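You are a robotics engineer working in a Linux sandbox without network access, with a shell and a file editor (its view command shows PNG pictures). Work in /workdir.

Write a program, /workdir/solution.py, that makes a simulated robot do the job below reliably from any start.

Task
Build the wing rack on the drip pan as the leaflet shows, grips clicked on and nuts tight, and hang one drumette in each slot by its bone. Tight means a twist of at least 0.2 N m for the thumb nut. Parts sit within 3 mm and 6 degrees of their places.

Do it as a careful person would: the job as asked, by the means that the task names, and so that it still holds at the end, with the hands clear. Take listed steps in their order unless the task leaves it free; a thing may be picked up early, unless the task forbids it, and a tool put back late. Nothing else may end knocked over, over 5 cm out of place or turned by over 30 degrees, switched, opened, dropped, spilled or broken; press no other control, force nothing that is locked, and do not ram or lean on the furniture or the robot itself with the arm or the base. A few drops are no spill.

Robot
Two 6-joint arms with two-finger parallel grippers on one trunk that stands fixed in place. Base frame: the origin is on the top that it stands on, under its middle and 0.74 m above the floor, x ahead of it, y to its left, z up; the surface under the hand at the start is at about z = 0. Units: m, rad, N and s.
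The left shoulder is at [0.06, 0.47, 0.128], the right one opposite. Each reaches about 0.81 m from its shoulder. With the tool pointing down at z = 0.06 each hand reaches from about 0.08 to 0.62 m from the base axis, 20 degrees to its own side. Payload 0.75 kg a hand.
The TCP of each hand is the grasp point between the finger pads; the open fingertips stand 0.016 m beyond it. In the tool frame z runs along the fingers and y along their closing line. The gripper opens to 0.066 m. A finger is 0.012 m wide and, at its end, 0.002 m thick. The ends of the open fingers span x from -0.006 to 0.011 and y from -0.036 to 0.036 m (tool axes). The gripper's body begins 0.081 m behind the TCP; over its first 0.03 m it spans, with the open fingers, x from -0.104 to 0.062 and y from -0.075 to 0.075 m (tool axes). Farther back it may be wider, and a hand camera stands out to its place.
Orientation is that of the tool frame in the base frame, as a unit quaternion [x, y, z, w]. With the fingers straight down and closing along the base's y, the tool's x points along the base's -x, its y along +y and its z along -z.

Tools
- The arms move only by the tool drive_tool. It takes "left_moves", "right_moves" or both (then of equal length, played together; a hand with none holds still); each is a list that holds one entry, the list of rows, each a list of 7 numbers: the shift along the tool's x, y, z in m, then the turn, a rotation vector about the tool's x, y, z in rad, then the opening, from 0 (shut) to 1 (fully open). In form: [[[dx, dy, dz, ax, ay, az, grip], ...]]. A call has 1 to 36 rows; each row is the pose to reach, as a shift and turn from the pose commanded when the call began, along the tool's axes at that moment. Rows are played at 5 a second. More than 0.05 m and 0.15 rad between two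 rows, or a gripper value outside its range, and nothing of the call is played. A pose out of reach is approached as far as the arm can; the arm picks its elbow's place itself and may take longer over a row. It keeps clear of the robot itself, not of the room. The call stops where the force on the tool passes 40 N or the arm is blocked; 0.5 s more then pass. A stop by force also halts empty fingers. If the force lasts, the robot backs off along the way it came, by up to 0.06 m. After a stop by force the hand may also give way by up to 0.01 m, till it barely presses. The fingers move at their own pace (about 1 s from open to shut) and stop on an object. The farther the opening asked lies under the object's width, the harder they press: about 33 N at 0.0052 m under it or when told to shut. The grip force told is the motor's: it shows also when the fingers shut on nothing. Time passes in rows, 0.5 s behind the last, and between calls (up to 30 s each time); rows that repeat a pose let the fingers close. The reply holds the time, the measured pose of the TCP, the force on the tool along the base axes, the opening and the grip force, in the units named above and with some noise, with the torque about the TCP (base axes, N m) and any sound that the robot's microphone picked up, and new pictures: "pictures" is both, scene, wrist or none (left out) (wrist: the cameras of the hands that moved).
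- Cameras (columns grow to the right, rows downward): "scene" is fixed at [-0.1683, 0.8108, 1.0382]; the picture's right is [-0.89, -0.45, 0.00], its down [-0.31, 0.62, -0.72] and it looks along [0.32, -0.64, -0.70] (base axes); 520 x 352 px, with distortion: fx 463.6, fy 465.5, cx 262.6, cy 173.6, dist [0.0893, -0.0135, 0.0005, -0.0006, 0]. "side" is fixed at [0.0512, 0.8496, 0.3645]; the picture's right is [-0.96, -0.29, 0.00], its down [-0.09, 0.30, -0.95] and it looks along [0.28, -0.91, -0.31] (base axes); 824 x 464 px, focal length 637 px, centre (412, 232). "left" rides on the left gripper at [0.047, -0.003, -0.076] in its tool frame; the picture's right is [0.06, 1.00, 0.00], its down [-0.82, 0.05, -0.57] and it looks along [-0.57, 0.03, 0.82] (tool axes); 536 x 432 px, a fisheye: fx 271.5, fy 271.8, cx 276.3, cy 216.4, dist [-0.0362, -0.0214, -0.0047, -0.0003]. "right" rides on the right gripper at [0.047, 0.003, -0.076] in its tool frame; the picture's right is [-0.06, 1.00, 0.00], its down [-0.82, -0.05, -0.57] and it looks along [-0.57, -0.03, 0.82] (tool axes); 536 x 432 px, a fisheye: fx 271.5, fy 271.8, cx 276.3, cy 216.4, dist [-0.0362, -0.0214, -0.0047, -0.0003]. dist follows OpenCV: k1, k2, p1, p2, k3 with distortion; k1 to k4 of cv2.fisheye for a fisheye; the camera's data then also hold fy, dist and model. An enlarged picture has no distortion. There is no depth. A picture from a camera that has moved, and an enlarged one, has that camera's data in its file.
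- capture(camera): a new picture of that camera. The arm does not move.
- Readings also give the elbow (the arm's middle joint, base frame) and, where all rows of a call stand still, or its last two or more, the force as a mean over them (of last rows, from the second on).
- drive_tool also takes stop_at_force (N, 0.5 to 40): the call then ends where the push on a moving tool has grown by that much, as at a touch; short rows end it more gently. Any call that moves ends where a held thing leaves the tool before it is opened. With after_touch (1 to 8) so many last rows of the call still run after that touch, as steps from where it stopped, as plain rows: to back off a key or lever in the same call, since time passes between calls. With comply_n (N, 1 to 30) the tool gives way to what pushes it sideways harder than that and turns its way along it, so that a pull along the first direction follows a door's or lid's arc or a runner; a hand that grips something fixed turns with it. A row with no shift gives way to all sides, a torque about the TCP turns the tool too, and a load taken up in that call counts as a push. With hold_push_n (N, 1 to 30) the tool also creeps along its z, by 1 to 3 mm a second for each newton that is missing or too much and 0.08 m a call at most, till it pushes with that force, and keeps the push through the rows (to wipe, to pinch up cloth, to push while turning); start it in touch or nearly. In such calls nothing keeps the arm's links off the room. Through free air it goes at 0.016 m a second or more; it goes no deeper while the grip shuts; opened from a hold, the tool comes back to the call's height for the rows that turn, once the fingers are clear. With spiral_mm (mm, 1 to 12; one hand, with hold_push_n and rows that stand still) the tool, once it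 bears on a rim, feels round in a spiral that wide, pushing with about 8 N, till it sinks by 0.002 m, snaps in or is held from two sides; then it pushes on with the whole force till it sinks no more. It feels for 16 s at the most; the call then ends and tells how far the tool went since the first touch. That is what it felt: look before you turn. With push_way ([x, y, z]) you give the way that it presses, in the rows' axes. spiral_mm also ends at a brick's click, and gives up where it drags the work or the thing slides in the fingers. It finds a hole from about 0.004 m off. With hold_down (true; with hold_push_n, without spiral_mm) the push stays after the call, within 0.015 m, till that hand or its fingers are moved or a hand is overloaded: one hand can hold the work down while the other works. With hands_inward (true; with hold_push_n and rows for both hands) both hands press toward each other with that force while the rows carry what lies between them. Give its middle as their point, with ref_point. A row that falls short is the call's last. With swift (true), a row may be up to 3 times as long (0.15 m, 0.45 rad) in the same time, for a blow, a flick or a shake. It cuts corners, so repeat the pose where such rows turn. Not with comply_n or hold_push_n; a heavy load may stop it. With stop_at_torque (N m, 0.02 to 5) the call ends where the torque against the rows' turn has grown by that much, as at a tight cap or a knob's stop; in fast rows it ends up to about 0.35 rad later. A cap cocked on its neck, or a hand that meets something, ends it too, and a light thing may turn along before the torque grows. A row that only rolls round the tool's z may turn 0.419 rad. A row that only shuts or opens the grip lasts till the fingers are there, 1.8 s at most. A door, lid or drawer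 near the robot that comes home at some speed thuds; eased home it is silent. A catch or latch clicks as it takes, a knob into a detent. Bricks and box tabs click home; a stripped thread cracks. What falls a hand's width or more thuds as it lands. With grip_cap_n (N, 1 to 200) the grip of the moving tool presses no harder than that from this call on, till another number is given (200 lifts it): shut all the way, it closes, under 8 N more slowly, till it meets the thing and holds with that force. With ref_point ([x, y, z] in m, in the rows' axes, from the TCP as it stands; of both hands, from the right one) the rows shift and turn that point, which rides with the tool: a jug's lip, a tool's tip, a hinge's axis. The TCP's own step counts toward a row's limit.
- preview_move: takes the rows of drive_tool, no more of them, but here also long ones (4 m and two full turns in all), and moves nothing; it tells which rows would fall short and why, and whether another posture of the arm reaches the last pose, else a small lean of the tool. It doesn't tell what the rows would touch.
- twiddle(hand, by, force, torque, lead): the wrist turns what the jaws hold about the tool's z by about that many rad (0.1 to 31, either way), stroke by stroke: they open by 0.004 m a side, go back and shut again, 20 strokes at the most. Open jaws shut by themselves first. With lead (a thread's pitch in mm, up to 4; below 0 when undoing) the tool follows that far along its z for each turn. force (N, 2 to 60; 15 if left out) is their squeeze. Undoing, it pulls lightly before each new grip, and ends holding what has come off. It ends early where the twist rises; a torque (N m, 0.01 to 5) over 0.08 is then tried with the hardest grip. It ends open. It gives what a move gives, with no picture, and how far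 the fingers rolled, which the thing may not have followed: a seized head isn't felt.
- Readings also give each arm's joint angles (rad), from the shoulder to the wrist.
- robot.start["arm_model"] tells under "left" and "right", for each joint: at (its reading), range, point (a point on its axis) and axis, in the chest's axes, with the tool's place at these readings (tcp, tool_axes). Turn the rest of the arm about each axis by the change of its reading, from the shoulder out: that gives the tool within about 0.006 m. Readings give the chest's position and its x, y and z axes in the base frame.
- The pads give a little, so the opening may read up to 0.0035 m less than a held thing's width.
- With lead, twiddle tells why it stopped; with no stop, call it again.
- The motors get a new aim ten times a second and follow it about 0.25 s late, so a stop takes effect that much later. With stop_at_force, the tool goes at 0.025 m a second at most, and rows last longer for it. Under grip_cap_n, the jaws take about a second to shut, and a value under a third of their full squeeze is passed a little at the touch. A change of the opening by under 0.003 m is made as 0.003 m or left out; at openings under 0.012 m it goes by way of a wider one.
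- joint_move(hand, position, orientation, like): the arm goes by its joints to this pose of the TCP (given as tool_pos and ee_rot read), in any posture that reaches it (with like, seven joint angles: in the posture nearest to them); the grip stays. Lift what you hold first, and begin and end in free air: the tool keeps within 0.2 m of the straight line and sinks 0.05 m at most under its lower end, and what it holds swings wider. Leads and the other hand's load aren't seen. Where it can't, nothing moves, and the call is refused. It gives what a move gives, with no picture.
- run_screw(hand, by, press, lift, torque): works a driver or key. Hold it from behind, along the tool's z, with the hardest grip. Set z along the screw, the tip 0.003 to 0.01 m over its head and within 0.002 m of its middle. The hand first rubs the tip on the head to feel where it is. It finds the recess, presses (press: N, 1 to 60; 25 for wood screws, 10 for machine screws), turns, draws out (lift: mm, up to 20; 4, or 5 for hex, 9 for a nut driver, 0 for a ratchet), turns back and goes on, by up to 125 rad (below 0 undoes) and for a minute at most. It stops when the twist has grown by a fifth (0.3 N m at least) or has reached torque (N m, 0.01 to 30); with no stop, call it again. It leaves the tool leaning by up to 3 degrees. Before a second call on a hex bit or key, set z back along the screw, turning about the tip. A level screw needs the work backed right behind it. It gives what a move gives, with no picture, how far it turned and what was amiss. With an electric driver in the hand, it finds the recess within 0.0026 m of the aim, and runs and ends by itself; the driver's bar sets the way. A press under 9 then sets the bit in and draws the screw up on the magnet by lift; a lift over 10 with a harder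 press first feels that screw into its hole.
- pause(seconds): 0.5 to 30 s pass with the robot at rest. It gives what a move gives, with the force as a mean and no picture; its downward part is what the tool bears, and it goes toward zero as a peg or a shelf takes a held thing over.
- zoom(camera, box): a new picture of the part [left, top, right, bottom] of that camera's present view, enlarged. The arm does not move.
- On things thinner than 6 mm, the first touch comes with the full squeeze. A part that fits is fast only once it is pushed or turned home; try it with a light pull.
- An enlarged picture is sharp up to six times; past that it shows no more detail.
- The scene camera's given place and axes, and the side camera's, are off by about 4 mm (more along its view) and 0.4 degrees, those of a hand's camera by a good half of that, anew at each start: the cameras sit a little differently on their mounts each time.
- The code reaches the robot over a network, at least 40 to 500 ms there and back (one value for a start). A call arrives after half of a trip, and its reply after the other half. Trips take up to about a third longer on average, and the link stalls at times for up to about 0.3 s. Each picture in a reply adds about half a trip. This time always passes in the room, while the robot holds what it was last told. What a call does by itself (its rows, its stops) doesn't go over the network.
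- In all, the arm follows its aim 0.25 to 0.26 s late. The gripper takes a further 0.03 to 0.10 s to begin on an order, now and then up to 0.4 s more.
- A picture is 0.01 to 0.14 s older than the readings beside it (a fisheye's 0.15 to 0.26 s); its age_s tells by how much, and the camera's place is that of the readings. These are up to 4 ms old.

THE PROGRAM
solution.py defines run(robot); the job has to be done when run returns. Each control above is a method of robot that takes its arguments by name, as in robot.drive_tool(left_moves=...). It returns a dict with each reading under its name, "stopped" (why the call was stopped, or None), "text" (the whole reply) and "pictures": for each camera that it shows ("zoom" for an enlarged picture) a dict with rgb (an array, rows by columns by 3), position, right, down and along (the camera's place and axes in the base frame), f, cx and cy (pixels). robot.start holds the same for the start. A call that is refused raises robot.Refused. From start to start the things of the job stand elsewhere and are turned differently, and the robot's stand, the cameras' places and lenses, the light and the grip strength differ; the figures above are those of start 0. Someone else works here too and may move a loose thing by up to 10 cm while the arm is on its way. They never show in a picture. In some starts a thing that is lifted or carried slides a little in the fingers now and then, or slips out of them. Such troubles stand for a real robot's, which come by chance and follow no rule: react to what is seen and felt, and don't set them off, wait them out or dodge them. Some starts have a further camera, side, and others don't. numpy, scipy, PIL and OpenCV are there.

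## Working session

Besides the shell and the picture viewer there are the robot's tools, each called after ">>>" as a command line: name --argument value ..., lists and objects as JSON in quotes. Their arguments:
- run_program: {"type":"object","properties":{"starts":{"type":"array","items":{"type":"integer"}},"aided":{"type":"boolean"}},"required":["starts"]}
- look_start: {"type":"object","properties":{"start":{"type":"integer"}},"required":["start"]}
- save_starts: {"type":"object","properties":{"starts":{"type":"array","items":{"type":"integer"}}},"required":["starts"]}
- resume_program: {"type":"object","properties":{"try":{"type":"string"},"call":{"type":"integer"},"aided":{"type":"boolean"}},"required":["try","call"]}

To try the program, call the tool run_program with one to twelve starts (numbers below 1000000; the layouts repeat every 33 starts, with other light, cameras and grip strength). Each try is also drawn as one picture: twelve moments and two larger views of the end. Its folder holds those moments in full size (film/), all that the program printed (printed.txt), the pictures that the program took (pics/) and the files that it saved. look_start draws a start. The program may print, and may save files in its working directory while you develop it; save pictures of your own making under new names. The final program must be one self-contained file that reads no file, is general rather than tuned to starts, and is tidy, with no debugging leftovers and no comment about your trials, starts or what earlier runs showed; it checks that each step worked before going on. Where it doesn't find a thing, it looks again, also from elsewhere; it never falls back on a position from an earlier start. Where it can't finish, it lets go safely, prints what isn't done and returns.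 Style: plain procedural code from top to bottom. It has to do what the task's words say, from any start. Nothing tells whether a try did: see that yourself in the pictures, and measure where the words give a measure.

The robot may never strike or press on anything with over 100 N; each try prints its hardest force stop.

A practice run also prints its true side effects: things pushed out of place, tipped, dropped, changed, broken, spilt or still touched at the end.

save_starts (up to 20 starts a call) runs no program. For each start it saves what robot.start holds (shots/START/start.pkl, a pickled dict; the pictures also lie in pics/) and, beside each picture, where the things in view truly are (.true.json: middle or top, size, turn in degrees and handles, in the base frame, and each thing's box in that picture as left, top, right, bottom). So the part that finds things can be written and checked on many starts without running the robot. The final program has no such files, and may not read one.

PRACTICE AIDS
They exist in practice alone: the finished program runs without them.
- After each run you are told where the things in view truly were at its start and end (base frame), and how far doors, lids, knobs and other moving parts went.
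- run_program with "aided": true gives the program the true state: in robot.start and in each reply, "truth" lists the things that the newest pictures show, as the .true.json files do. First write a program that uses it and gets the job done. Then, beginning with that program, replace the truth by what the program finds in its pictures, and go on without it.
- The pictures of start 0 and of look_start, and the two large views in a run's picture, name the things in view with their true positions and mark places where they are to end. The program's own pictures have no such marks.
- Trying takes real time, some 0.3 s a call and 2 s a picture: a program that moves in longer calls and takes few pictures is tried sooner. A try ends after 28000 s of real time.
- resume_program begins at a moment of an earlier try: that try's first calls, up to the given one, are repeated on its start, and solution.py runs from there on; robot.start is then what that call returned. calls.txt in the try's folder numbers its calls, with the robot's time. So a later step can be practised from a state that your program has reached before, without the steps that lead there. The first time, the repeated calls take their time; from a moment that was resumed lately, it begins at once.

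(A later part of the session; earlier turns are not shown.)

```bash
cd /workdir && cat src/50_find.py
```

```text
# ---------------------------------------------------------------- finding things

CELL = 2.5 * MM
TABLE = np.stack(np.meshgrid(np.arange(-0.1, 0.72, CELL), np.arange(-0.7, 0.7, CELL), 0.0, indexing="ij"), -1)[:, :, 0]


def free_of_hands(view):
    """Which pixels show the table and its things, rather than the robot, the leaflet or the lens's rim."""
    if "free" not in view:
        height, width = view["image"].shape[:2]
        pixels = np.stack(np.meshgrid(np.arange(2, width, 4), np.arange(2, height, 4)), -1)
        pos, rot = eye(view)
        rays = to_rays(view["lens"], pixels.reshape(-1, 2)) @ rot.T
        ends = pos + rays * ((pos[2] - 0.01) / np.maximum(-rays[:, [2]], 0.1))
        solids = [solid for solid in blockers(view) if solid[0] is None or solid[0]["name"] == "leaflet"]
        free = ~hidden(ends, pos, solids).reshape(pixels.shape[:2]) & in_picture(view, pixels)
        view["free"] = cv2.resize(cv2.erode(free.astype(np.float32), np.ones((3, 3))), (width, height))
    return view["free"]


def colours(view):
    """Lightness, redness and blueness of every pixel, as logarithms."""
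    logs = np.log(view["image"] + 8)
    return np.dstack([logs[..., 1], logs[..., 0] - logs[..., 1], logs[..., 2] - logs[..., 1]])


def learn_table_colour(view):
    usable = colours(view)[(free_of_hands(view) > 0.5) & (view["image"].max(2) < 250)]
    ARM[view["hand"]]["table"].append(np.median(usable[usable[:, 0] > np.percentile(usable[:, 0], 65)], axis=0))


def tint_of(name, view):
    """How much each pixel looks like this kind, by its colour relative to the bare table."""
    relative = colours(view) - np.median(ARM[view["hand"]]["table"], axis=0)
    return TINTS[name](*np.moveaxis(relative, 2, 0)).astype(np.float32)


TINTS = dict(
    pan=lambda light, red, blue: ramp(light, -0.2, -0.5) * ramp(blue - red, -0.05, 0.1),
    grip=lambda light, red, blue: ramp(red, 0.45, 0.7) * ramp(red + blue, 0.25, 0.5),
    nut=lambda light, red, blue: ramp(light, -0.7, -1.1) * ramp(red - blue, 0.45, 0.25),
    drumette=lambda light, red, blue: ramp(red, 0.2, 0.35) * ramp(red + blue, -0.25, -0.1) * ramp(red + blue, 0.5, 0.3))
BLOTS = dict(pan=(10, 154, 84, 24), grip=(14, 32, 9, 8), nut=(14, 11, 11, 8), drumette=(27, 14, 14, 12))


def sight_weights(view, height):
    """How well the view shows each cell of the table's grid at this height, and at which pixel."""
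    points, camera = TABLE + height * UP, eye(view)
    pixels = project(view, points, camera)
    way = camera[0] - points
    distance = np.linalg.norm(way, axis=2)
    weight = (way[..., 2] / distance).clip(0) ** 4 / np.maximum(distance / 0.3, 0.7)
    return (weight * (sample(free_of_hands(view), pixels) > 0.5) * in_picture(view, pixels)).astype(np.float32), pixels


def peaks(score, yaws, count, apart):
    """The best cells of a score map, as (score, position, yaw)."""
    score, found = score.copy(), []
    for _ in range(count):
        at = np.unravel_index(score.argmax(), score.shape)
        found.append((score[at], TABLE[at], yaws[at]))
        score[np.linalg.norm(TABLE - TABLE[at], axis=2) < apart] = -1
    return found


def blot_scores(name, views, yaws):
    """For each cell, how well a blot of this thing's colour and size fits there, and at which yaw."""
    height, length, width, border = np.array(BLOTS[name]) * MM
    total, weights = 0, 0.03
    for view in views:
        weight, pixels = sight_weights(view, height)
        total, weights = total + weight * (2 * sample(tint_of(name, view), pixels) - 1), weights + weight
    half = int((np.hypot(length, width) + border) / CELL) + 1
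    grid, scores = np.stack(np.mgrid[-half:half + 1, -half:half + 1], -1) * CELL, []
    for yaw in yaws:
        outside = (np.abs(grid @ spin(yaw)[:2, :2]) - (length, width)).max(2)
        core, rim = outside < 0, (outside > CELL) & (outside < CELL + border)
        pattern = 0.6 * core / core.sum() - 0.4 * rim / rim.sum()
        scores.append(cv2.filter2D(total / weights, -1, pattern.astype(np.float32), borderType=cv2.BORDER_CONSTANT))
    return np.max(scores, 0), np.array(yaws)[np.argmax(scores, 0)]


def slopes_of(view):
    if "slopes" not in view:
        logs = cv2.GaussianBlur(np.log(view["image"] + 12), (0, 0), 0.8)
        view["slopes"] = [cv2.Sobel(logs, -1, dx, 1 - dx, scale=1 / 8) for dx in (1, 0)]
    return view["slopes"]


def outline_scores(name, views, yaws, height, allowed):
    """For each allowed cell, how well this thing's edges show if it stands there, and at which yaw."""
    shape, block = SHAPES[name], 14
    sights = [sight_weights(view, height + 0.02)[0] for view in views]
    best, best_yaw = np.full(allowed.shape, -1.0), np.zeros(allowed.shape)
    for i, j in np.unique(np.argwhere(allowed) // block, axis=0) * block:
        cells = np.s_[i:i + block, j:j + block]
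        places = TABLE[cells].reshape(-1, 3) + height * UP
        ranking = np.argsort([-sight[cells].mean() for sight in sights])
        for yaw in yaws:
            probe = dict(shape=shape, value=(places.mean(0), spin(yaw)), hand=None)
            total, count = 0, 20
            for view in (views[k] for k in ranking[:4]):
                own, _, normals, cues = expected_edges(view, probe, solids_of(probe, probe["value"], shape))
                if len(own):
                    pick = np.linspace(0, len(own) - 1, min(len(own), 70)).astype(int)
                    pixels = project(view, places[:, None] + own[pick] @ spin(yaw).T)
                    seen = sample(free_of_hands(view), pixels) * in_picture(view, pixels)
                    (dx, dy), (nx, ny) = (sample(slope, pixels) for slope in slopes_of(view)), normals[pick].T[..., None]
                    across, along = dx * nx + dy * ny, np.abs(dx * ny - dy * nx).mean(2)
                    across = np.where(cues[pick].any(1), (across * cues[pick]).sum(2), np.abs(across).mean(2)).clip(0)
                    total, count = total + (seen * (across - along) / (across + along + 0.03)).sum(1), count + seen.sum(1)
            score = (total / count + np.zeros(len(places))).reshape(best[cells].shape)
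            best_yaw[cells] = np.where(score > best[cells], yaw, best_yaw[cells])
            best[cells] = np.maximum(score, best[cells])
    return np.where(allowed, best, -1), best_yaw


def area(x, y):
    return (TABLE[..., 0] > x[0]) & (TABLE[..., 0] < x[1]) & (TABLE[..., 1] > y[0]) & (TABLE[..., 1] < y[1])


def named(name):
    return [thing for thing in THINGS if thing["name"] == name]


# half sizes of the patch round each kind in which no other thing's middle can stand
FOOTPRINTS = dict(pan=(160, 92), grip=(36, 14), cup=(26, 26), post=(20, 20), plate=(150, 52), nut=(18, 18),
                  drumette=(26, 26), leaflet=(112, 220))
# per kind: the height it stands at, how unsure that, its lean and yaw are, its yaws, its least score and share of edges
STANDING = dict(pan=(0, 0.2, 0.1, 4, range(-40, 41, 4), 0.5, 0.3), leaflet=(0, 1, 0.3, 0.5, [0], 0.25, 0.4),
                grip=(5, 4, 4, 6, range(0, 180, 10), 0.55, 0.33), cup=(0, 0.5, 0.2, 0, [0], 0.25, 0.33),
                post=(8, 1, 0.7, 5, [0], 0.15, 0.36), plate=(20, 1.5, 0.3, 2, range(-12, 13, 4), 0.25, 0.4),
                nut=(5, 4, 3, 0, [0], 0.4, 0.4), drumette=(5, 1.5, 1.5, 0, [0], 0.2, 0.33))


def unclaimed(thing):
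    """The cells where this thing may stand, given where the others are."""
    free = area((-0.07, 0.69), (-0.68, 0.68))
    for (pos, _), shape in FIXTURES[:3]:
        free &= np.linalg.norm(TABLE - pos, axis=2) > shape["bulk"][:, 0].max() + 0.008
    for one in THINGS:
        if one is not thing and one["value"] is not None and not one["hand"] and one["name"] in FOOTPRINTS:
            if one["name"] != "pan" or thing["name"] in ("cup", "nut"):
                middle = spot_on(one, 0.1 if one["name"] == "leaflet" else 0)
                free &= (np.abs((TABLE - middle) @ spin(heading(one)))[..., :2] > np.array(FOOTPRINTS[one["name"]]) * MM).any(2)
    return free


def best_views(views, point, count):
    def worth(view):
        camera = eye(view)
        pixels = project(view, point + 0.025 * np.array([[1, 0, 0], [-1, 0, 0], [0, 1, 0], [0, -1, 0], [0, 0, 1]]), camera)
        seen = sample(free_of_hands(view), pixels[None])[0] * in_picture(view, pixels)
        return seen.mean() ** 2 * unit(camera[0] - point)[2] / norm(camera[0] - point)
    return [view for view in sorted(views, key=worth, reverse=True)[:count] if worth(view) > 0]


def spot(things, views, region):
    """Find things of one kind in these views. Returns those that were not found."""
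    name, missing = things[0]["name"], list(things)
    height, z, lean, turned, yaws, least_score, least_share = STANDING[name]
    for thing in things:
        thing["value"] = thing["hand"] = None
    allowed, yaws = region & unclaimed(things[0]), np.array(yaws) * DEG
    if name in BLOTS:
        score, best_yaws = blot_scores(name, views, yaws)
    else:
        score, best_yaws = outline_scores(name, views, yaws, height * MM, allowed)

    def share_at(pos, yaw, need=None):
        set_thing(missing[0], (pos + height * MM * UP, spin(yaw)), spread(25 if name == "pan" else 5, z, turned, lean))
        share = fit(best_views(views, pos + 0.02 * UP, 3), missing[:1], need)[0]
        if need is None or share < need:
            missing[0]["value"] = None
        return share

    guesses = [guess for guess in peaks(np.where(allowed, score, -1), best_yaws, len(things) + 3, 0.026) if guess[0] > least_score]
    if name not in BLOTS:
        guesses.sort(key=lambda guess: -guess[0] - share_at(*guess[1:]))
    for _, pos, yaw in guesses:
        if missing and unclaimed(missing[0])[tuple(((pos - TABLE[0, 0])[:2] / CELL).round().astype(int))]:
            if share_at(pos, yaw, least_share) >= least_share:
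                missing.pop(0)
    return missing


def looks_right(view, thing):
    """Whether a thing's colour shows where it is believed to be."""
    if thing["name"] not in ("grip", "nut", "drumette"):
        return True
    height, length, width, _ = np.array(BLOTS[thing["name"]]) * MM
    points = np.array([spot_on(thing, x * length, y * width, height) for x in (-0.7, -0.35, 0.35, 0.7) for y in (-0.5, 0, 0.5)])
    pixels, solids = project(view, points), [solid for solid in blockers(view) if solid[0] is not thing]
    seen = in_picture(view, pixels) & ~hidden(points, eye(view)[0], solids)
    return seen.sum() < 3 or sample(tint_of(thing["name"], view), pixels[None])[0, seen].mean() > 0.4


def look_from(hand, point, yaw, distance=0.3, pitch=0.0, off=10 * DEG):
    """A picture of this point, from farther away if the hand would come near something."""
    things = surroundings(hand)
    for extra in np.arange(0, 0.2, 0.02):
        pose = within_reach(hand, viewpoint(hand, np.array(point, float), yaw, distance + extra, pitch, off))
        if clearance(pose, FULL_OPENING, things, enough=0.05) > 0.04:
            break
    travel(hand, pose)
    return wide_view(hand)


def calibrate(hand):
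    """Learn this arm's joint offsets from views of the pan from several sides. Returns the views."""
    pan, toward, views, good = named("pan")[0], -90 * DEG * side_of(hand), [], 0
    for yaw, pitch, distance, along, across in CALIBRATION_VIEWS * 2:
        centre = np.array([0.33, 0, 0]) if pan["value"] is None else pan["value"][0]
        views.append(look_from(hand, centre + [along, across * side_of(hand), 0], yaw * toward, distance, pitch * DEG))
        learn_table_colour(views[-1])
        if pan["value"] is not None and fit(views[-1:], [pan], 0.3)[0] >= 0.3 or not spot([pan], views[-1:], area((0.1, 0.6), (-0.3, 0.3))):
            good += 1
        if good == len(CALIBRATION_VIEWS):
            return views
    raise Trouble("the pan is not to be seen")


CALIBRATION_VIEWS = [(0.5, 0, 0.33, -0.03, 0.03), (0.9, 15, 0.26, -0.04, 0.03), (1.7, 0, 0.24, 0.0, 0.05),
                     (1.2, 25, 0.2, 0.08, 0.02), (0.0, 15, 0.24, 0.0, 0.05), (-0.6, -10, 0.24, -0.08, 0.05),
                     (0.6, -15, 0.2, -0.1, 0.04), (0.2, 20, 0.27, 0.03, 0.03)]
SURVEY_VIEWS = [(0.47, 0.24, 0, 15), (0.33, 0.25, 0, 0), (0.18, 0.22, 0, 0), (0.03, 0.2, 0, 0), (0.3, 0.38, -90, 0), (0.42, 0.42, 0, 0)]


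def survey():
    """Calibrate both arms and find what is to be seen from above."""
    views, pan = [], named("pan")[0]
    for hand in HANDS:
        park(hand)
    for hand in ("right", "left"):
        views += calibrate(hand)
        for x, y, yaw, pitch in SURVEY_VIEWS:
            views.append(look_from(hand, (x, y * side_of(hand), 0), yaw * side_of(hand) * DEG, 0.32, pitch * DEG))
            fit(views[-1:], [pan], 0.35)
        park(hand)
    x, y, _ = pan["value"][0]
    everywhere = area((-1, 1), (-1, 1))
    for name, region in (("leaflet", area((x + 0.14, x + 0.34), (y - 0.12, y + 0.12))), ("grip", everywhere), ("drumette", everywhere),
                         ("plate", area((0.15, 0.5), (y + 0.12, y + 0.32))), ("post", area((0.15, 0.62), (y - 0.33, y - 0.1))),
                         ("nut", everywhere), ("cup", everywhere)):
        for view in views:
            view.pop("free", None)
        note(name, "missing", len(spot(named(name), views, region)), [(t["value"][0] * 1000, round(heading(t) / DEG)) for t in named(name) if t["value"] is not None])
    for thing in THINGS:
        if thing["value"] is None and thing["name"] not in ("leaflet", "drumette"):
            find_again(thing)
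    near, far = sorted((post["value"][0] for post in named("post")), key=lambda pos: pos[0])
    FIXTURES.append((((near + far) / 2, spin(bearing(far - near))), SHAPES["board"]))
    FIXTURES.append((named("plate")[0]["value"], SHAPES["rest"]))


def around(point, radius):
    return np.linalg.norm(TABLE - flat(point), axis=2) < radius


def find_again(thing):
    """Search for a thing round the place where it was last, then all over the table."""
    if thing["value"] is not None:
        centre = flat(pose_of(thing)[0])
        hand = min(HANDS, key=lambda hand: norm(centre - shoulder(hand)) + (held_by(hand) is not None))
        thing["value"] = thing["hand"] = None
        park(other(hand))
        views, yaw = [], bearing(centre - shoulder(hand))
        for ahead, swing in ((0.03, 0), (-0.06, 0), (0, 1.3), (0, -1.3)):
            views.append(look_from(hand, centre + spin(yaw) @ [ahead, 0, 0], yaw + swing, 0.28, 10 * DEG))
            if len(views) > 1 and not spot([thing], views, around(centre, 0.14)):
                return
    if spot([thing], look_all_over(), around(np.zeros(3), 1)):
        raise Trouble(f"a {thing['name']} is not to be seen")


def look_all_over():
    views = []
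    for hand in HANDS:
        park(other(hand))
        for x, y, yaw, pitch in SURVEY_VIEWS + [(0.38, 0.03, -60, 15), (0.15, 0.03, -60, 0)]:
            target = np.array([x, y * side_of(hand), 0]) + RANDOM.uniform(-0.03, 0.03, 3) * [1, 1, 0]
            views.append(look_from(hand, target, yaw * side_of(hand) * DEG, 0.32, pitch * DEG))
    return views
```

```bash
cd /workdir && cat src/60_handle.py
```

```text
# ---------------------------------------------------------------- choosing a grasp

def hold(height, inset, width, openings, yaws, offsets=(0,), pitches=range(-30, 41, 10), best=0, ahead=3, force=200):
    """The ways to take a kind: at what height on it, how far from the fingertips, and so on (mm, degrees, N)."""
    grasps = []
    for yaw in yaws:
        for pitch in pitches:
            for offset in offsets:
                rot = pointing_down(yaw * DEG, pitch * DEG)
                pos = (np.array([offset, 0, height]) - rot @ [ahead, 0, 16 - inset]) * MM
                cost = abs(pitch - best) / 20 + (pitch < 0) * 0.2 + abs(offset) / 8
                grasps += [dict(pose=(pos, rot), pitch=pitch, offset=offset, width=width * MM, opening=wide * MM, force=force,
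                                cost=cost + (openings[0] - wide) / 8) for wide in openings]
    return sorted(grasps, key=lambda grasp: grasp["cost"])


ALL_ROUND = range(0, 360, 30)
GRASPS = dict(grip=hold(11, 5, 18.3, (34, 25), (0, 180), (0, -20, 20)),
              cup=hold(21, 7, 45, (62, 54), ALL_ROUND),
              post=hold(88, 10, 16, (34,), (0, 90, 180, 270), best=10),
              plate=hold(13, 7, 6, (24,), (0, 180), pitches=(0, 10, 20)),
              nut=hold(10, 6, 26.2, (42, 35), ALL_ROUND, ahead=0.5),
              drumette=hold(75.7, 4.5, 18.5, (38,), ALL_ROUND, best=10),
              pan=hold(9, 3, 56.2, (66,), ALL_ROUND, pitches=(0, 10, 20)))
# the yaws at which each kind looks the same
SYMMETRY = dict(grip=(0, 180), cup=ALL_ROUND, post=(0, 90, 180, 270), plate=(0, 180), nut=ALL_ROUND, drumette=ALL_ROUND, pan=(0,))
IN_HAND = np.array([0.8 * MM, 0.5 * MM, 0.8 * MM, 0.7 * DEG, 1.0 * DEG, 0.7 * DEG])
SLIPPED = np.array([4 * MM, 0.5 * MM, 4 * MM, 1 * DEG, 8 * DEG, 1.5 * DEG])


def turned_by(pose, yaw):
    return pose[0], pose[1] @ spin(yaw)


def stance_cost(hand, pose, width, things, lift):
    """How awkward it is for the hand to stand here and to rise by lift."""
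    spare = min(spare_reach(hand, pose), spare_reach(hand, raised(pose, lift)))
    if not can_reach(hand, pose) or spare < 0:
        return np.inf
    gap = min(clearance(raised(pose, height), width, things) for height in (0, lift))
    body = min(clearance(raised(pose, height), None, things) for height in (0, lift))
    cost = 4 * ramp(gap, 0.006, 0) ** 2 + 40 * ramp(gap, 0.0005, -0.005) + 4 * ramp(body, 0.02, 0) ** 2 + 3 * ramp(spare, 0.035, 0) ** 2
    return cost + (roll_of(hand, pose) / np.pi) ** 2


def plan_move(thing, start, goal, lifts=(0.01, 0.01), suits=None):
    """The hand, grasp and final yaw that take a thing from start to goal most easily; cost is infinite if none does."""
    best = dict(cost=np.inf)
    for hand in HANDS:
        things, known = surroundings(hand, [thing], alone=True), {}

        def cost_at(pose, width, lift):
            key = (*pose[0].round(4), *pose[1].round(2).ravel(), width)
            if key not in known:
                known[key] = stance_cost(hand, pose, width, things, lift)
            return known[key]

        for grasp in GRASPS[thing["name"]]:
            if grasp["cost"] < min(best["cost"], 15):
                taking = grasp["cost"] + cost_at(compose(start, grasp["pose"]), grasp["opening"], lifts[0])
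                for yaw in np.array(SYMMETRY[thing["name"]]) * DEG if taking < min(best["cost"], 15) else ():
                    end = compose(turned_by(goal, yaw), grasp["pose"])
                    if suits is None or suits(hand, grasp, end):
                        cost = taking + cost_at(end, grasp["width"] + 0.006, lifts[1])
                        if cost < min(best["cost"], 15):
                            best = dict(cost=cost, thing=thing, hand=hand, grasp=grasp, yaw=yaw)
    return best


# ---------------------------------------------------------------- taking things up and setting them down

def outline_of(thing, low=-1.0, high=1.0):
    pos, rot = pose_of(thing)
    points = thing["shape"]["bulk"]
    return points[(points[:, 2] > low) & (points[:, 2] < high)] @ rot.T + pos


def fit_either(views, things, thing, usual, unusual, need):
    """Fit with the usual uncertainty of one thing, or with the unusual one if that shows clearly better."""
    which, value, shares = [one is thing for one in things].index(True), thing["value"], []
    for sigma in (usual, unusual):
        set_thing(thing, value, sigma, thing["hand"])
        shares.append(fit(views, things)[which])
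    set_thing(thing, value, unusual if shares[1] > shares[0] + 0.05 else usual, thing["hand"])
    note("either", thing["name"], np.array(shares) * 100)
    return min(fit(views, things, need)) >= need


def examine(hand, thing):
    """See from close by exactly how a thing stands."""
    name, (pos, rot) = thing["name"], thing["value"]
    _, z, lean, turned, _, _, least_share = STANDING[name]
    views = [wide_view(hand) if name in ("plate", "pan") else close_view(hand, outline_of(thing), 22)]
    if name == "pan":
        loosen(thing, spread(3, 0.05, 1, 0.02))
        seen = fit(views, [thing], least_share)[0] >= least_share
    else:
        thing["value"] = pos, spin(heading(thing))
        seen = fit_either(views, [thing], thing, spread(4, z, turned, 0.3), spread(4, z, turned, 1.5 * lean), least_share)
    if not seen or norm(thing["value"][0] - pos) > 0.015 or not looks_right(views[0], thing):
        thing["value"] = pos, rot
        raise Lost(thing)


def take(hand, thing, grasp):
    """Shut the fingers on a thing."""
    name, arm = thing["name"], ARM[hand]
    park(other(hand))
    arm["grip"] = max(grasp["opening"] / FULL_OPENING, 0.8)
    top = thing["shape"]["bulk"][:, 2].max() - grasp["pose"][0][2] + 0.016
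    travel(hand, raised(compose(pose_of(thing), grasp["pose"]), top + 0.035))
    examine(hand, thing)
    pose = compose(pose_of(thing), grasp["pose"])
    arm["grip"] = grasp["opening"] / FULL_OPENING
    move(hand, raised(pose, min(top + 0.004, 0.03)))
    settle(hand, 1.5 * MM)
    move(hand, pose, 0.005)
    miss = settle(hand, 0.9 * MM, 1.5 * MM)
    pos, rot = compose(inverse(tool_pose(hand)), pose_of(thing))
    set_grip(hand, 0, grip_cap_n=grasp["force"])
    note("take", name, "miss", miss * 1000, "width", opening(hand) * 1000, "force", LINK["reading"][hand + "_gripper_force"], "moved", (tool_pose(hand)[0] - pose[0]) * 1000)
    if not grasp["width"] - 0.005 < opening(hand) < grasp["width"] + 0.003:
        set_grip(hand, grasp["opening"])
        raise Lost(thing)
    square_on = inverse(grasp["pose"])
    pitched = turn_vector(rot @ square_on[1].T) * [0, 1, 0]
    set_thing(thing, (pos * [1, 0, 1], turn(pitched) @ square_on[1]), IN_HAND, hand)


def tool_for(thing, goal):
    return compose(goal, inverse(thing["value"]))


def rise(hand, height, step=0.012):
    move(hand, raised(aim_of(hand), height), step)


def let_go(hand, margin=8 * MM):
    """Open a little and draw the hand up clear of the thing."""
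    thing = held_by(hand)
    press(hand, 0)
    pose = pose_of(thing)
    set_grip(hand, opening(hand) + margin + 2 * MM)
    set_thing(thing, pose, spread(1.5, 1, 1.5, 1))
    rise(hand, outline_of(thing)[:, 2].max() - aim_of(hand)[0][2] + 0.045)
    ARM[hand]["grip"] = 1.0


# ---------------------------------------------------------------- places on the pan

# how far a fitted part may stand from its drawn place
SEAT_PLAY = dict(grip=spread(0.7, 0.5, 1, 1), cup=spread(0.7, 0.5, 0, 0.2), post=spread(0.25, 0.6, 0.7, 0.5),
                 plate=spread(1, 0.7, 0.4, 0.3), nut=spread(1, 1, 0, 0.5), drumette=spread(2, 1.5, 0, 3))


def seat(x=0.0, y=0.0, z=0.0):
    """A place on the pan, in mm."""
    return np.array([x, y, z]) * MM, np.eye(3)


def seat_pose(place):
    return compose(named("pan")[0]["value"], place)


def seated(name):
    return [thing for thing in named(name) if thing["seat"]]


def carry_along(shift=0.0):
    """Allow for a shift of the pan by so many mm, and put the fitted parts where that leaves them."""
    pan, cov = named("pan")[0], BELIEF["cov"]
    loosen(pan, spread(shift, 0.03 * shift, shift / 3, 0.01 * shift))
    for thing in THINGS:
        if thing["seat"] and not thing["hand"]:
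            thing["value"] = seat_pose(thing["seat"])
            lever = twists_of(pan["value"][0] - thing["value"][0], np.eye(3))
            cov[thing["index"], :] = lever @ cov[pan["index"], :]
            cov[:, thing["index"]] = cov[:, pan["index"]] @ lever.T
            loosen(thing, SEAT_PLAY[thing["name"]])


def bearers(name, place):
    """The parts that this kind rests on, or that show best where those are."""
    if name == "nut":
        return [min(seated("post"), key=lambda post: norm(post["seat"][0] - place[0]))] + seated("plate")
    return seated("plate") if name == "drumette" else (seated("post") if name == "plate" else []) + named("pan")


def target(name, place):
    """The pose of a place, as the parts that bear it truly stand."""
    (pos, rot), bearer = seat_pose(place), bearers(name, place)[0]
    if name == "drumette":
        return compose(bearer["value"], compose(inverse(bearer["seat"]), place))
    if name == "nut":
        return flat(spot_on(bearer, z=STUD_TOP * MM)) + pos * UP, rot
    if name == "plate":
        near, far = sorted((spot_on(post, z=STUD_TOP * MM) for post in seated("post")), key=lambda tip: tip[0])
        return flat(near + far) / 2 + pos * UP, spin(bearing(far - near) - heading(named("pan")[0])) @ rot
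    return pos, rot


def off_target(thing, place):
    """How far a thing is from a place, along the pan's axes."""
    return (pose_of(thing)[0] - target(thing["name"], place)[0]) @ named("pan")[0]["value"][1]


def side_views(hand):
    """Both ends of the rack, seen from beside it."""
    views = []
    for x in (-90, 90):
        middle = seat_pose(seat(x, 0, 90))[0]
        views.append(look_from(hand, middle, bearing(middle - shoulder(hand)), 0.29, 35 * DEG, 20 * DEG))
        views += [close_view(hand, np.vstack([outline_of(post, low=0.07), spot_on(post, z=0.15)]), 25) for post in seated("post")]
    return views


def take_aim(hand, thing, place, height):
    """Hold the thing over its place on the pan, and see exactly how both stand."""
    name = thing["name"]
    pos, rot = raised(tool_for(thing, target(name, place)), height)
    if name == "plate":
        travel(hand, (pos, rot))
        views = [wide_view(hand)] + side_views(other(hand))
    else:
        travel(hand, (pos - 0.015 * unit(flat(rot[:, 0])), rot))
        patch = seat_pose(place)[0] + (height - 0.018) * UP + 0.02 * np.array([[1, 1, 0], [1, -1, 0], [-1, 1, 0], [-1, -1, 0]])
        views = [wide_view(hand), close_view(hand, np.vstack([outline_of(thing, high=0.03), patch]))]
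    carry_along(1.5)
    if not fit_either(views, [thing, *bearers(name, place)], thing, IN_HAND, SLIPPED, 0.3):
        raise Trouble(f"the pan or the {name} is not where it should be")


def dip(hand, thing, place, depth, roll):
    """Bring the held thing down on the mouth of its place, at this height over its seat. Tells whether it went in."""
    goal = tool_for(thing, target(thing["name"], place))
    press(hand, 0)
    move(hand, raised(goal, depth + 0.005), 0.006)
    miss = settle(hand, 0.6 * MM, 2 * MM, thing["value"][0], roll)
    move(hand, raised(goal, depth - 0.006), 0.003, rest=1)
    if off_target(thing, place)[2] > depth - 0.003:
        note("   first", off_target(thing, place) * 1000)
        press(hand, 4)
    note("enter", thing["name"], "miss", miss * 1000, "off", off_target(thing, place) * 1000, "depth", depth * 1000, "turn", turn_vector(pose_of(thing)[1] @ target(thing["name"], place)[1].T) / DEG)
    return off_target(thing, place)[2] < depth - 0.003


def lower_into(hand, thing, place, depth, force, roll=0.009):
    """Lower the held thing into its place and press it home."""
    for _ in range(4):
        take_aim(hand, thing, place, depth + 0.018)
        if any(dip(hand, thing, place, depth, roll) for _ in range(2)):
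            move(hand, tool_for(thing, target(thing["name"], place)), 0.005)
            press(hand, force)
            note("home", thing["name"], "off", off_target(thing, place) * 1000, LINK["reading"][hand + "_ft_force"])
            if off_target(thing, place)[2] < 0.003:
                return
        press(hand, 0)
        move(hand, raised(tool_for(thing, target(thing["name"], place)), depth + 0.012), 0.005)
    raise Trouble(f"the {thing['name']} does not go into its place")


def set_down(hand, thing, place):
    take_aim(hand, thing, place, 0.03)
    move(hand, raised(tool_for(thing, seat_pose(place)), 0.004), 0.008)
    settle(hand, 1.5 * MM)
    rise(hand, -0.004, 0.003)
    press(hand, 3)
    let_go(hand)
```

```bash
cd /workdir && cat src/70_job.py src/80_main.py src/90_dev.py x.py build.sh dv.py fv.py
```

```text
# ---------------------------------------------------------------- the steps of the leaflet

POST_FOOT = PAN_FLOOR
PLATE_FOOT = POST_FOOT + SHOULDER
RACK_TOP = PLATE_FOOT + PLATE_TOP
HANGING = RACK_TOP + 7.0 - 75.7
JOB = dict(done=[])


def check_seated(hand, thing, place, tolerance=2.5 * MM):
    """Look whether a thing that was let go sits in its place; if so it belongs to the pan from now on."""
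    name = thing["name"]
    travel(hand, aim_of(hand), rest=1)
    views = [wide_view(hand)] + ([] if name == "plate" else [close_view(hand, outline_of(thing), 22)])
    carry_along(1.5)
    set_thing(thing, target(name, place), spread(3, 2, 2 * (name in ("grip", "post", "plate")), 1.5))
    shares = fit(views, [thing] + ([] if name == "plate" else bearers(name, place)[-1:]), 0.3)
    off = off_target(thing, place)
    note("seated", name, off * 1000, "lean", turn_vector(thing["value"][1] @ seat_pose(place)[1].T) / DEG)
    if min(shares) < 0.3 or norm(off) > tolerance:
        raise Lost(thing)
    thing["seat"] = place


def click_on(hand, grip, place):
    LINK["heard"] = ""
    lower_into(hand, grip, place, (RIB_TOP - TAB_TOP) * MM, 24)
    if "snap" not in LINK["heard"]:
        press(hand, 32)
    if "snap" not in LINK["heard"]:
        raise Trouble("the grip did not click")
    let_go(hand, 6 * MM)


def set_in_ring(hand, cup, place):
    lower_into(hand, cup, place, (RING_TOP - PAN_FLOOR) * MM, 4)
    let_go(hand)


def plug_in(hand, post, place):
    lower_into(hand, post, place, (SOCKET_TOP - POST_FOOT) * MM, 15)
    let_go(hand)


def lay_on_posts(hand, plate, place):
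    lower_into(hand, plate, place, (STUD_TOP - SHOULDER) * MM, 5, roll=0.003)
    let_go(hand)


def screw_on(hand, nut, place):
    depth = (STUD_TOP - SHOULDER - PLATE_TOP) * MM
    take_aim(hand, nut, place, depth + 0.022)
    goal = tool_for(nut, target("nut", place))
    move(hand, raised(goal, depth + 0.004), 0.006)
    miss = settle(hand, 0.5 * MM, 2 * MM, nut["value"][0])
    move(hand, raised(goal, depth - 0.004), 0.003)
    press(hand, 3)
    note("enter nut miss", miss * 1000, "off", off_target(nut, place) * 1000, nut["value"][0] * 1000)
    keep_state("nut_set")
    close_view(hand, outline_of(nut), 30)
    for _ in range(5):
        reply = call("twiddle", hand=hand, by=31, lead=1, torque=0.3)
        note("twiddle off", off_target(nut, place) * 1000, {k: v for k, v in reply.items() if not k.startswith((other(hand), "chest", "text", "pictures"))})
        close_view(hand, outline_of(nut), 30)
    raise Trouble("not yet")


def hang(hand, drumette, place):
    raise Trouble("not yet")


def working_place(pan):
    """The pose of the pan, near its present one, in which the arms reach all of the rack best."""
    pos, yaw = pan["value"][0], heading(pan)
    things = [(pose_of(one), one["shape"]) for one in THINGS if one["value"] is not None and one is not pan and not one["seat"]] + FIXTURES
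    free = min(least_gap([(pan["value"], PAN_BULK)], things), 0.008)

    def worth(pose):
        far, near, middle = (pose[0] + pose[1] @ [x * MM, 0, 0.15] for x in (SOCKET_X, -SOCKET_X, 0))
        margins = [max(spare_reach(hand, (far, pointing_down(0))) - 0.006 * (hand == "left") for hand in HANDS),
                   spare_reach("right", (far, pointing_down(90 * DEG, 25 * DEG))),
                   spare_reach("left", (middle, pointing_down(0, 20 * DEG))), norm(near[:2]) - 0.11]
        return min(*margins, 0.015) - 0.05 * abs(pose[0][1] - pos[1]) - 0.02 * abs(bearing(pose[1][:, 0]))

    poses = [(np.array([x, pos[1] + dy, 0]), spin(yaw + change)) for x in np.arange(0.225, 0.28, 0.005)
             for dy in np.arange(-0.06, 0.041, 0.005) for change in np.arange(-12, 13, 2) * DEG]
    for goal in sorted(poses, key=worth, reverse=True):
        way = [(pos + share * (goal[0] - pos), spin(yaw + share * (bearing(goal[1][:, 0]) - yaw))) for share in (1, 0.75, 0.5, 0.25)]
        if all(least_gap([(pose, PAN_BULK)], things) >= free - MM for pose in way):
            note("working place", goal[0] * 1000, bearing(goal[1][:, 0]) / DEG, worth(goal) * 1000, "from", pos * 1000, yaw / DEG)
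            return goal
    raise Trouble("there is no room to draw the pan nearer")


def draw_pan_nearer():
    """Slide the pan by its ring to where both posts are in reach from straight above."""
    pan = named("pan")[0]
    goal = working_place(pan)
    riders = [thing for thing in THINGS if thing["seat"]]
    for thing in riders:
        thing["value"] = None
    plan = plan_move(pan, pan["value"], goal)
    carry_along()
    hand = plan["hand"]
    take(hand, pan, plan["grasp"])
    for _ in range(4):
        miss = flat(goal[0] - pose_of(pan)[0])
        note("slide", miss * 1000, (bearing(goal[1][:, 0]) - heading(pan)) / DEG)
        if norm(miss) < 2 * MM:
            break
        pos, rot = aim_of(hand)
        move(hand, (pos + miss, spin(bearing(goal[1][:, 0]) - heading(pan)) @ rot), 0.006)
    pos, rot = tool_pose(hand)
    move(hand, (flat(pos) + aim_of(hand)[0] * UP, rot), 0.005)
    let_go(hand)
    set_thing(pan, (flat(pan["value"][0]), spin(heading(pan))), spread(3, 0.2, 2))
    carry_along()
    rise(hand, 0.06)
    examine(hand, pan)
    carry_along()


def from_outside(hand, grasp, pose):
    """The fingers close along the rack, and the hand leans away from it."""
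    pan = named("pan")[0]["value"]
    return (pose[1][:, 0] @ pan[1][:, 1]) * np.sign((pose[0] - pan[0]) @ pan[1][:, 1]) > 0.75


FLOOR_DEPOTS = [seat(x, y, PAN_FLOOR) for x in (-75, 75) for y in (-42, 42)]
PLATE_DEPOTS = [seat(x, 0, RACK_TOP) for x in (-92, 92)]
# per kind: how it is fitted, how far it is lifted at either end, which grasps suit its place, and where it may be regrasped
FITTING = dict(grip=(click_on, (0.012, 0.015), lambda hand, grasp, pose: grasp["offset"] == 0 and abs(grasp["pitch"]) < 35, FLOOR_DEPOTS),
               cup=(set_in_ring, (0.012, 0.015), None, FLOOR_DEPOTS),
               post=(plug_in, (0.03, 0.04), None, []),
               plate=(lay_on_posts, (0.02, 0.023), None, []),
               nut=(screw_on, (0.012, 0.018), lambda hand, grasp, pose: grasp["pitch"] == 0 and pose[1][0, 0] < -0.8, PLATE_DEPOTS),
               drumette=(hang, (0.02, 0.008), from_outside, []))


def plan_route(name, place):
    """The first move on the easiest way of any loose thing of this kind to the place; it may end at a depot."""
    _, lifts, suits, depots = FITTING[name]
    goal, loose = seat_pose(place), [thing for thing in named(name) if thing["value"] is not None and not thing["seat"]]
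    if not loose:
        raise Lost(next(thing for thing in named(name) if not thing["seat"]))
    if name == "drumette":
        loose = sorted(loose, key=lambda thing: -thing["value"][0][1] * np.sign(place[0][1]))[:(len(loose) - 1) % 6 + 1]
        loose = sorted(loose, key=lambda thing: norm(thing["value"][0] - goal[0]))[:2]
    plans = [dict(plan_move(thing, thing["value"], goal, lifts, suits), place=place) for thing in loose]
    for depot in depots if min(plan["cost"] for plan in plans) > 6 else ():
        for thing in loose:
            if all(one is thing or one["value"] is None or one["name"] in ("pan", "plate") or norm(one["value"][0] - seat_pose(depot)[0]) > 0.04 for one in THINGS):
                plan = plan_move(thing, thing["value"], seat_pose(depot))
                cost = plan["cost"] + plan_move(thing, seat_pose(depot), goal, lifts, suits)["cost"] + 2
                plans.append(dict(plan, cost=cost, place=depot))
    plan = min(plans, key=lambda plan: plan["cost"])
    if plan["cost"] == np.inf:
        raise Trouble(f"no {name} can be reached")
    note("plan", name, plan["hand"], "cost", plan["cost"], {k: plan["grasp"][k] for k in ("pitch", "offset", "opening")}, "to", plan["place"][0] * 1000, "from", plan["thing"]["value"][0] * 1000)
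    return plan


def install(name, place):
    """Bring one thing of this kind to its place, by way of a depot if need be."""
    fit_in, lifts = FITTING[name][:2]
    for _ in range(8):
        try:
            plan = plan_route(name, place)
            hand, thing, goal = plan["hand"], plan["thing"], turned_by(plan["place"], plan["yaw"])
            take(hand, thing, plan["grasp"])
            rise(hand, lifts[0], 0.008)
            keep_state("holding")
            if plan["place"] is place:
                fit_in(hand, thing, goal)
                return check_seated(hand, thing, goal)
            set_down(hand, thing, goal)
        except Lost as lost:
            note("LOST", lost.args[0]["name"])
            find_again(lost.args[0])
    raise Trouble(f"a {name} could not be brought to its place")


def steps():
    slots = (2.5 - np.arange(6)) * SLOT_PITCH
    return ([(f"grip {k + 1}", install, "grip", seat(0, y, TAB_TOP)) for k, y in enumerate((-RIB_Y, RIB_Y))]
            + [("steam cup", install, "cup", seat(0, 0, PAN_FLOOR)), ("room to work", draw_pan_nearer)]
            + [(f"post {k + 1}", install, "post", seat(x, 0, POST_FOOT)) for k, x in enumerate((-SOCKET_X, SOCKET_X))]
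            + [("plate", install, "plate", seat(0, 0, PLATE_FOOT))]
            + [(f"nut {k + 1}", install, "nut", seat(x, 0, RACK_TOP)) for k, x in enumerate((-SOCKET_X, SOCKET_X))]
            + [(f"{hand} drumette {k + 1}", install, "drumette", seat(x, side_of(hand) * SLOT_SEAT, HANGING))
               for hand in HANDS for k, x in enumerate(slots)])
def assemble():
    for label, step, *details in steps():
        if label not in JOB["done"]:
            note("STEP", label)
            step(*details)
            JOB["done"].append(label)
            keep_state(label.replace(" ", "_"))


def run(robot):
    set_up(robot)
    survey()
    keep_state("surveyed")
    assemble()
# ---------------------------------------------------------------- development only
import pickle, traceback, os, time as _time, copy as _copy
np.set_printoptions(precision=1, suppress=True, linewidth=200)
DEV = dict(n=0, calls=0, log=None, t0=0)


def note(*a):
    if DEV["log"] is None:
        DEV["log"] = open("log.txt", "w")
    print("%4d %6.1f" % (DEV["calls"], LINK["reading"]["time"]), *["%.2f" % x if isinstance(x, (float, np.floating)) else x for x in a], file=DEV["log"], flush=True)


def keep_state(name):
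    shapes = {id(s): k for k, s in SHAPES.items()}
    saved = [(t, t["shape"]) for t in THINGS]
    for t, s in saved:
        t["shape"] = shapes.get(id(s), s)
    pickle.dump((ARM, BELIEF, THINGS, DEV["calls"], {k: v for k, v in LINK["reading"].items() if k not in ("pictures", "arm_model")}, FIXTURES, globals().get("JOB")), open("state_%s.pkl" % name, "wb"))
    for t, s in saved:
        t["shape"] = s
    note("state", name)


def take_state(data):
    a, b, c, DEV["calls"], reading, f, job = data
    ARM.clear(); ARM.update(a); BELIEF.clear(); BELIEF.update(b); THINGS[:] = c; FIXTURES[:] = f
    LINK["reading"] = reading
    if job is not None:
        JOB.clear(); JOB.update(job)
    for t in THINGS:
        if isinstance(t["shape"], str):
            t["shape"] = SHAPES.get(t["shape"])


def resume(robot, run, name):
    import glob
    LINK["robot"] = robot
    take_state(pickle.load(open(glob.glob("/workdir/runs/%s*/state_%s.pkl" % (run, name))[0], "rb")))
    DEV["n"] = 100 * (len(glob.glob("/workdir/runs/*")) % 9 + 1) * 0


_call, _fit, _make_view, _run = call, fit, make_view, run


def call(control, **arguments):
    reply = _call(control, **arguments)
    DEV["calls"] += 1
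    if "left_tool_pos" in reply:
        extra = [l for l in reply["text"].split("\n") if l and not l.startswith(("left_", "right_", "chest", "time")) and "joints allow" not in l]
        if extra or reply["stopped"]:
            note("  *", control, reply["stopped"], " | ".join(extra)[:400])
    with open("replies.pkl", "ab") as f:
        pickle.dump((DEV["calls"], control, arguments, {k: v for k, v in reply.items() if k != "pictures"}, {h: _copy.deepcopy({k: ARM[h].get(k) for k in ("joints", "command", "way", "bias")}) for h in HANDS}), f)
    return reply


def make_view(hand, picture):
    view = _make_view(hand, picture)
    DEV["n"] += 1
    view["n"] = DEV["n"]
    pickle.dump(dict(view, image=cv2.imencode(".png", picture["rgb"])[1]), open("view_%03d.pkl" % DEV["n"], "wb"))
    return view


def overlay(view, things, text=""):
    image = np.ascontiguousarray(view["image"][..., ::-1]).clip(0, 255).astype(np.uint8)
    solids = blockers(view)
    for t in things:
        if t["value"] is not None:
            for u in expected_edges(view, t, solids)[1]:
                cv2.circle(image, tuple(int(x) for x in u * 16), 12, (0, 255, 0), -1, cv2.LINE_AA, 4)
    cv2.putText(image, str(text), (3, 16), 0, 0.5, (255, 255, 0), 1)
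    return image


def fit(views, things, need=None):
    if DEV.get("offline") or need is None:
        return _fit(views, things, need)
    DEV["f"] = DEV.get("f", 0) + 1
    name = "%03d_%d" % (views[-1]["n"], DEV["f"])
    saved = DEV["log"]; DEV["log"] = open(os.devnull, "w"); keep_state("fit" + name); DEV["log"] = saved
    pickle.dump(([v["n"] for v in views], [[t is x for x in THINGS].index(True) for t in things], need), open("args_fit%s.pkl" % name, "wb"))
    before = [t["value"] for t in things]
    shares = _fit(views, things, need)
    note("fit", name, " ".join("%s %.2f d%s r%s" % (t["name"], s, (t["value"][0] - b[0]) * 1000, turn_vector(t["value"][1] @ b[1].T) / DEG) for t, s, b in zip(things, shares, before)), "" if (shares >= need).all() else "REJECTED")
    for v in views:
        cv2.imwrite("fit_%s_%03d.jpg" % (name, v["n"]), overlay(v, things, name + " " + " ".join("%s %.2f" % (t["name"], s) for t, s in zip(things, shares))))
    return shares


def run(robot):
    t0 = _time.time()
    try:
        _run(robot)
    except Exception:
        print(traceback.format_exc()[-900:])
        note(traceback.format_exc())
    note("end", "real", _time.time() - t0, "cpu", _time.process_time())
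    keep_state("end")
def _run(robot):
    resume(robot, "021", "fit009_3")
    plate = named("plate")[0]
    plate["seat"] = turned_by(seat(0, 0, PLATE_FOOT), np.pi * (abs(heading(plate)) > 1.5)); JOB["done"].append("plate")
    assemble()
#!/bin/bash
# build.sh [dev] : joins src into solution.py
cd /workdir
{ for f in src/[0-8]*.py; do cat $f; printf '\n\n'; done; [ "$1" = dev ] && cat src/90_dev.py; [ -n "$2" ] && cat $2; } > solution.py
python -m py_compile solution.py && wc -l solution.py
import pickle,glob,copy,time,sys,os,json
for f in sorted(glob.glob('/workdir/src/*.py')): exec(compile(open(f).read(),f,'exec'))
np.set_printoptions(precision=2,suppress=True,linewidth=200)
from mont import mont
DEV['offline']=True; DEV['log']=sys.stdout; make_view=_make_view
class Fake: pass
def rundir(run): return glob.glob(f'/workdir/runs/{run}*')[0] if not os.path.isdir(f'/workdir/runs/{run}') else f'/workdir/runs/{run}'
def state(run,name): take_state(pickle.load(open(f'{rundir(run)}/state_{name}.pkl','rb')))
def view_of(run,n):
    v=pickle.load(open(f'{rundir(run)}/view_{n:03d}.pkl','rb')); v['image']=cv2.GaussianBlur(cv2.imdecode(v['image'],1).astype(np.float32),(0,0),0.7); return v
def fit_case(run,name):
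    name=os.path.basename(glob.glob(f'{rundir(run)}/args_fit{name}*')[0])[8:-4]
    state(run,'fit'+name); a,b,need=pickle.load(open(f'{rundir(run)}/args_fit{name}.pkl','rb')); return [view_of(run,n) for n in a],[THINGS[k] for k in b],need
def replies(run):
    f=open(f'{rundir(run)}/replies.pkl','rb'); out=[]
    while True:
        try: out.append(pickle.load(f))
        except EOFError: return out
def bgr(view): return np.ascontiguousarray(view['image'][...,::-1]).clip(0,255).astype(np.uint8)
def draw(view,things,sc=1,text=''):
    I=cv2.resize(bgr(view),None,fx=sc,fy=sc,interpolation=cv2.INTER_CUBIC); B=blockers(view)
    for t in things:
        if t['value'] is None: continue
        for u in expected_edges(view,t,B)[1]: cv2.circle(I,tuple(int(x) for x in ((u+.5)*sc-.5)*16),14,(0,255,0),-1,cv2.LINE_AA,4)
    cv2.putText(I,str(text),(3,16),0,0.5,(255,255,0),1); return I
import sys,glob,cv2
from mont import mont
# fv.py run cols scale name...   (montage of the fit overlays)
run=glob.glob(f'/workdir/runs/{sys.argv[1]}*')[0]
fs=[f for n in sys.argv[4:] for f in sorted(glob.glob(f'{run}/fit_{n}*.jpg'))]
def sq(I):
    s=536/max(I.shape[:2]); return cv2.resize(I,None,fx=s,fy=s) if s!=1 else I
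mont([sq(cv2.imread(f)) for f in fs],int(sys.argv[2]),'/workdir/v/a.png',float(sys.argv[3])); print([f.split('/')[-1] for f in fs])
```

View /workdir/runs/022_start0/film.png

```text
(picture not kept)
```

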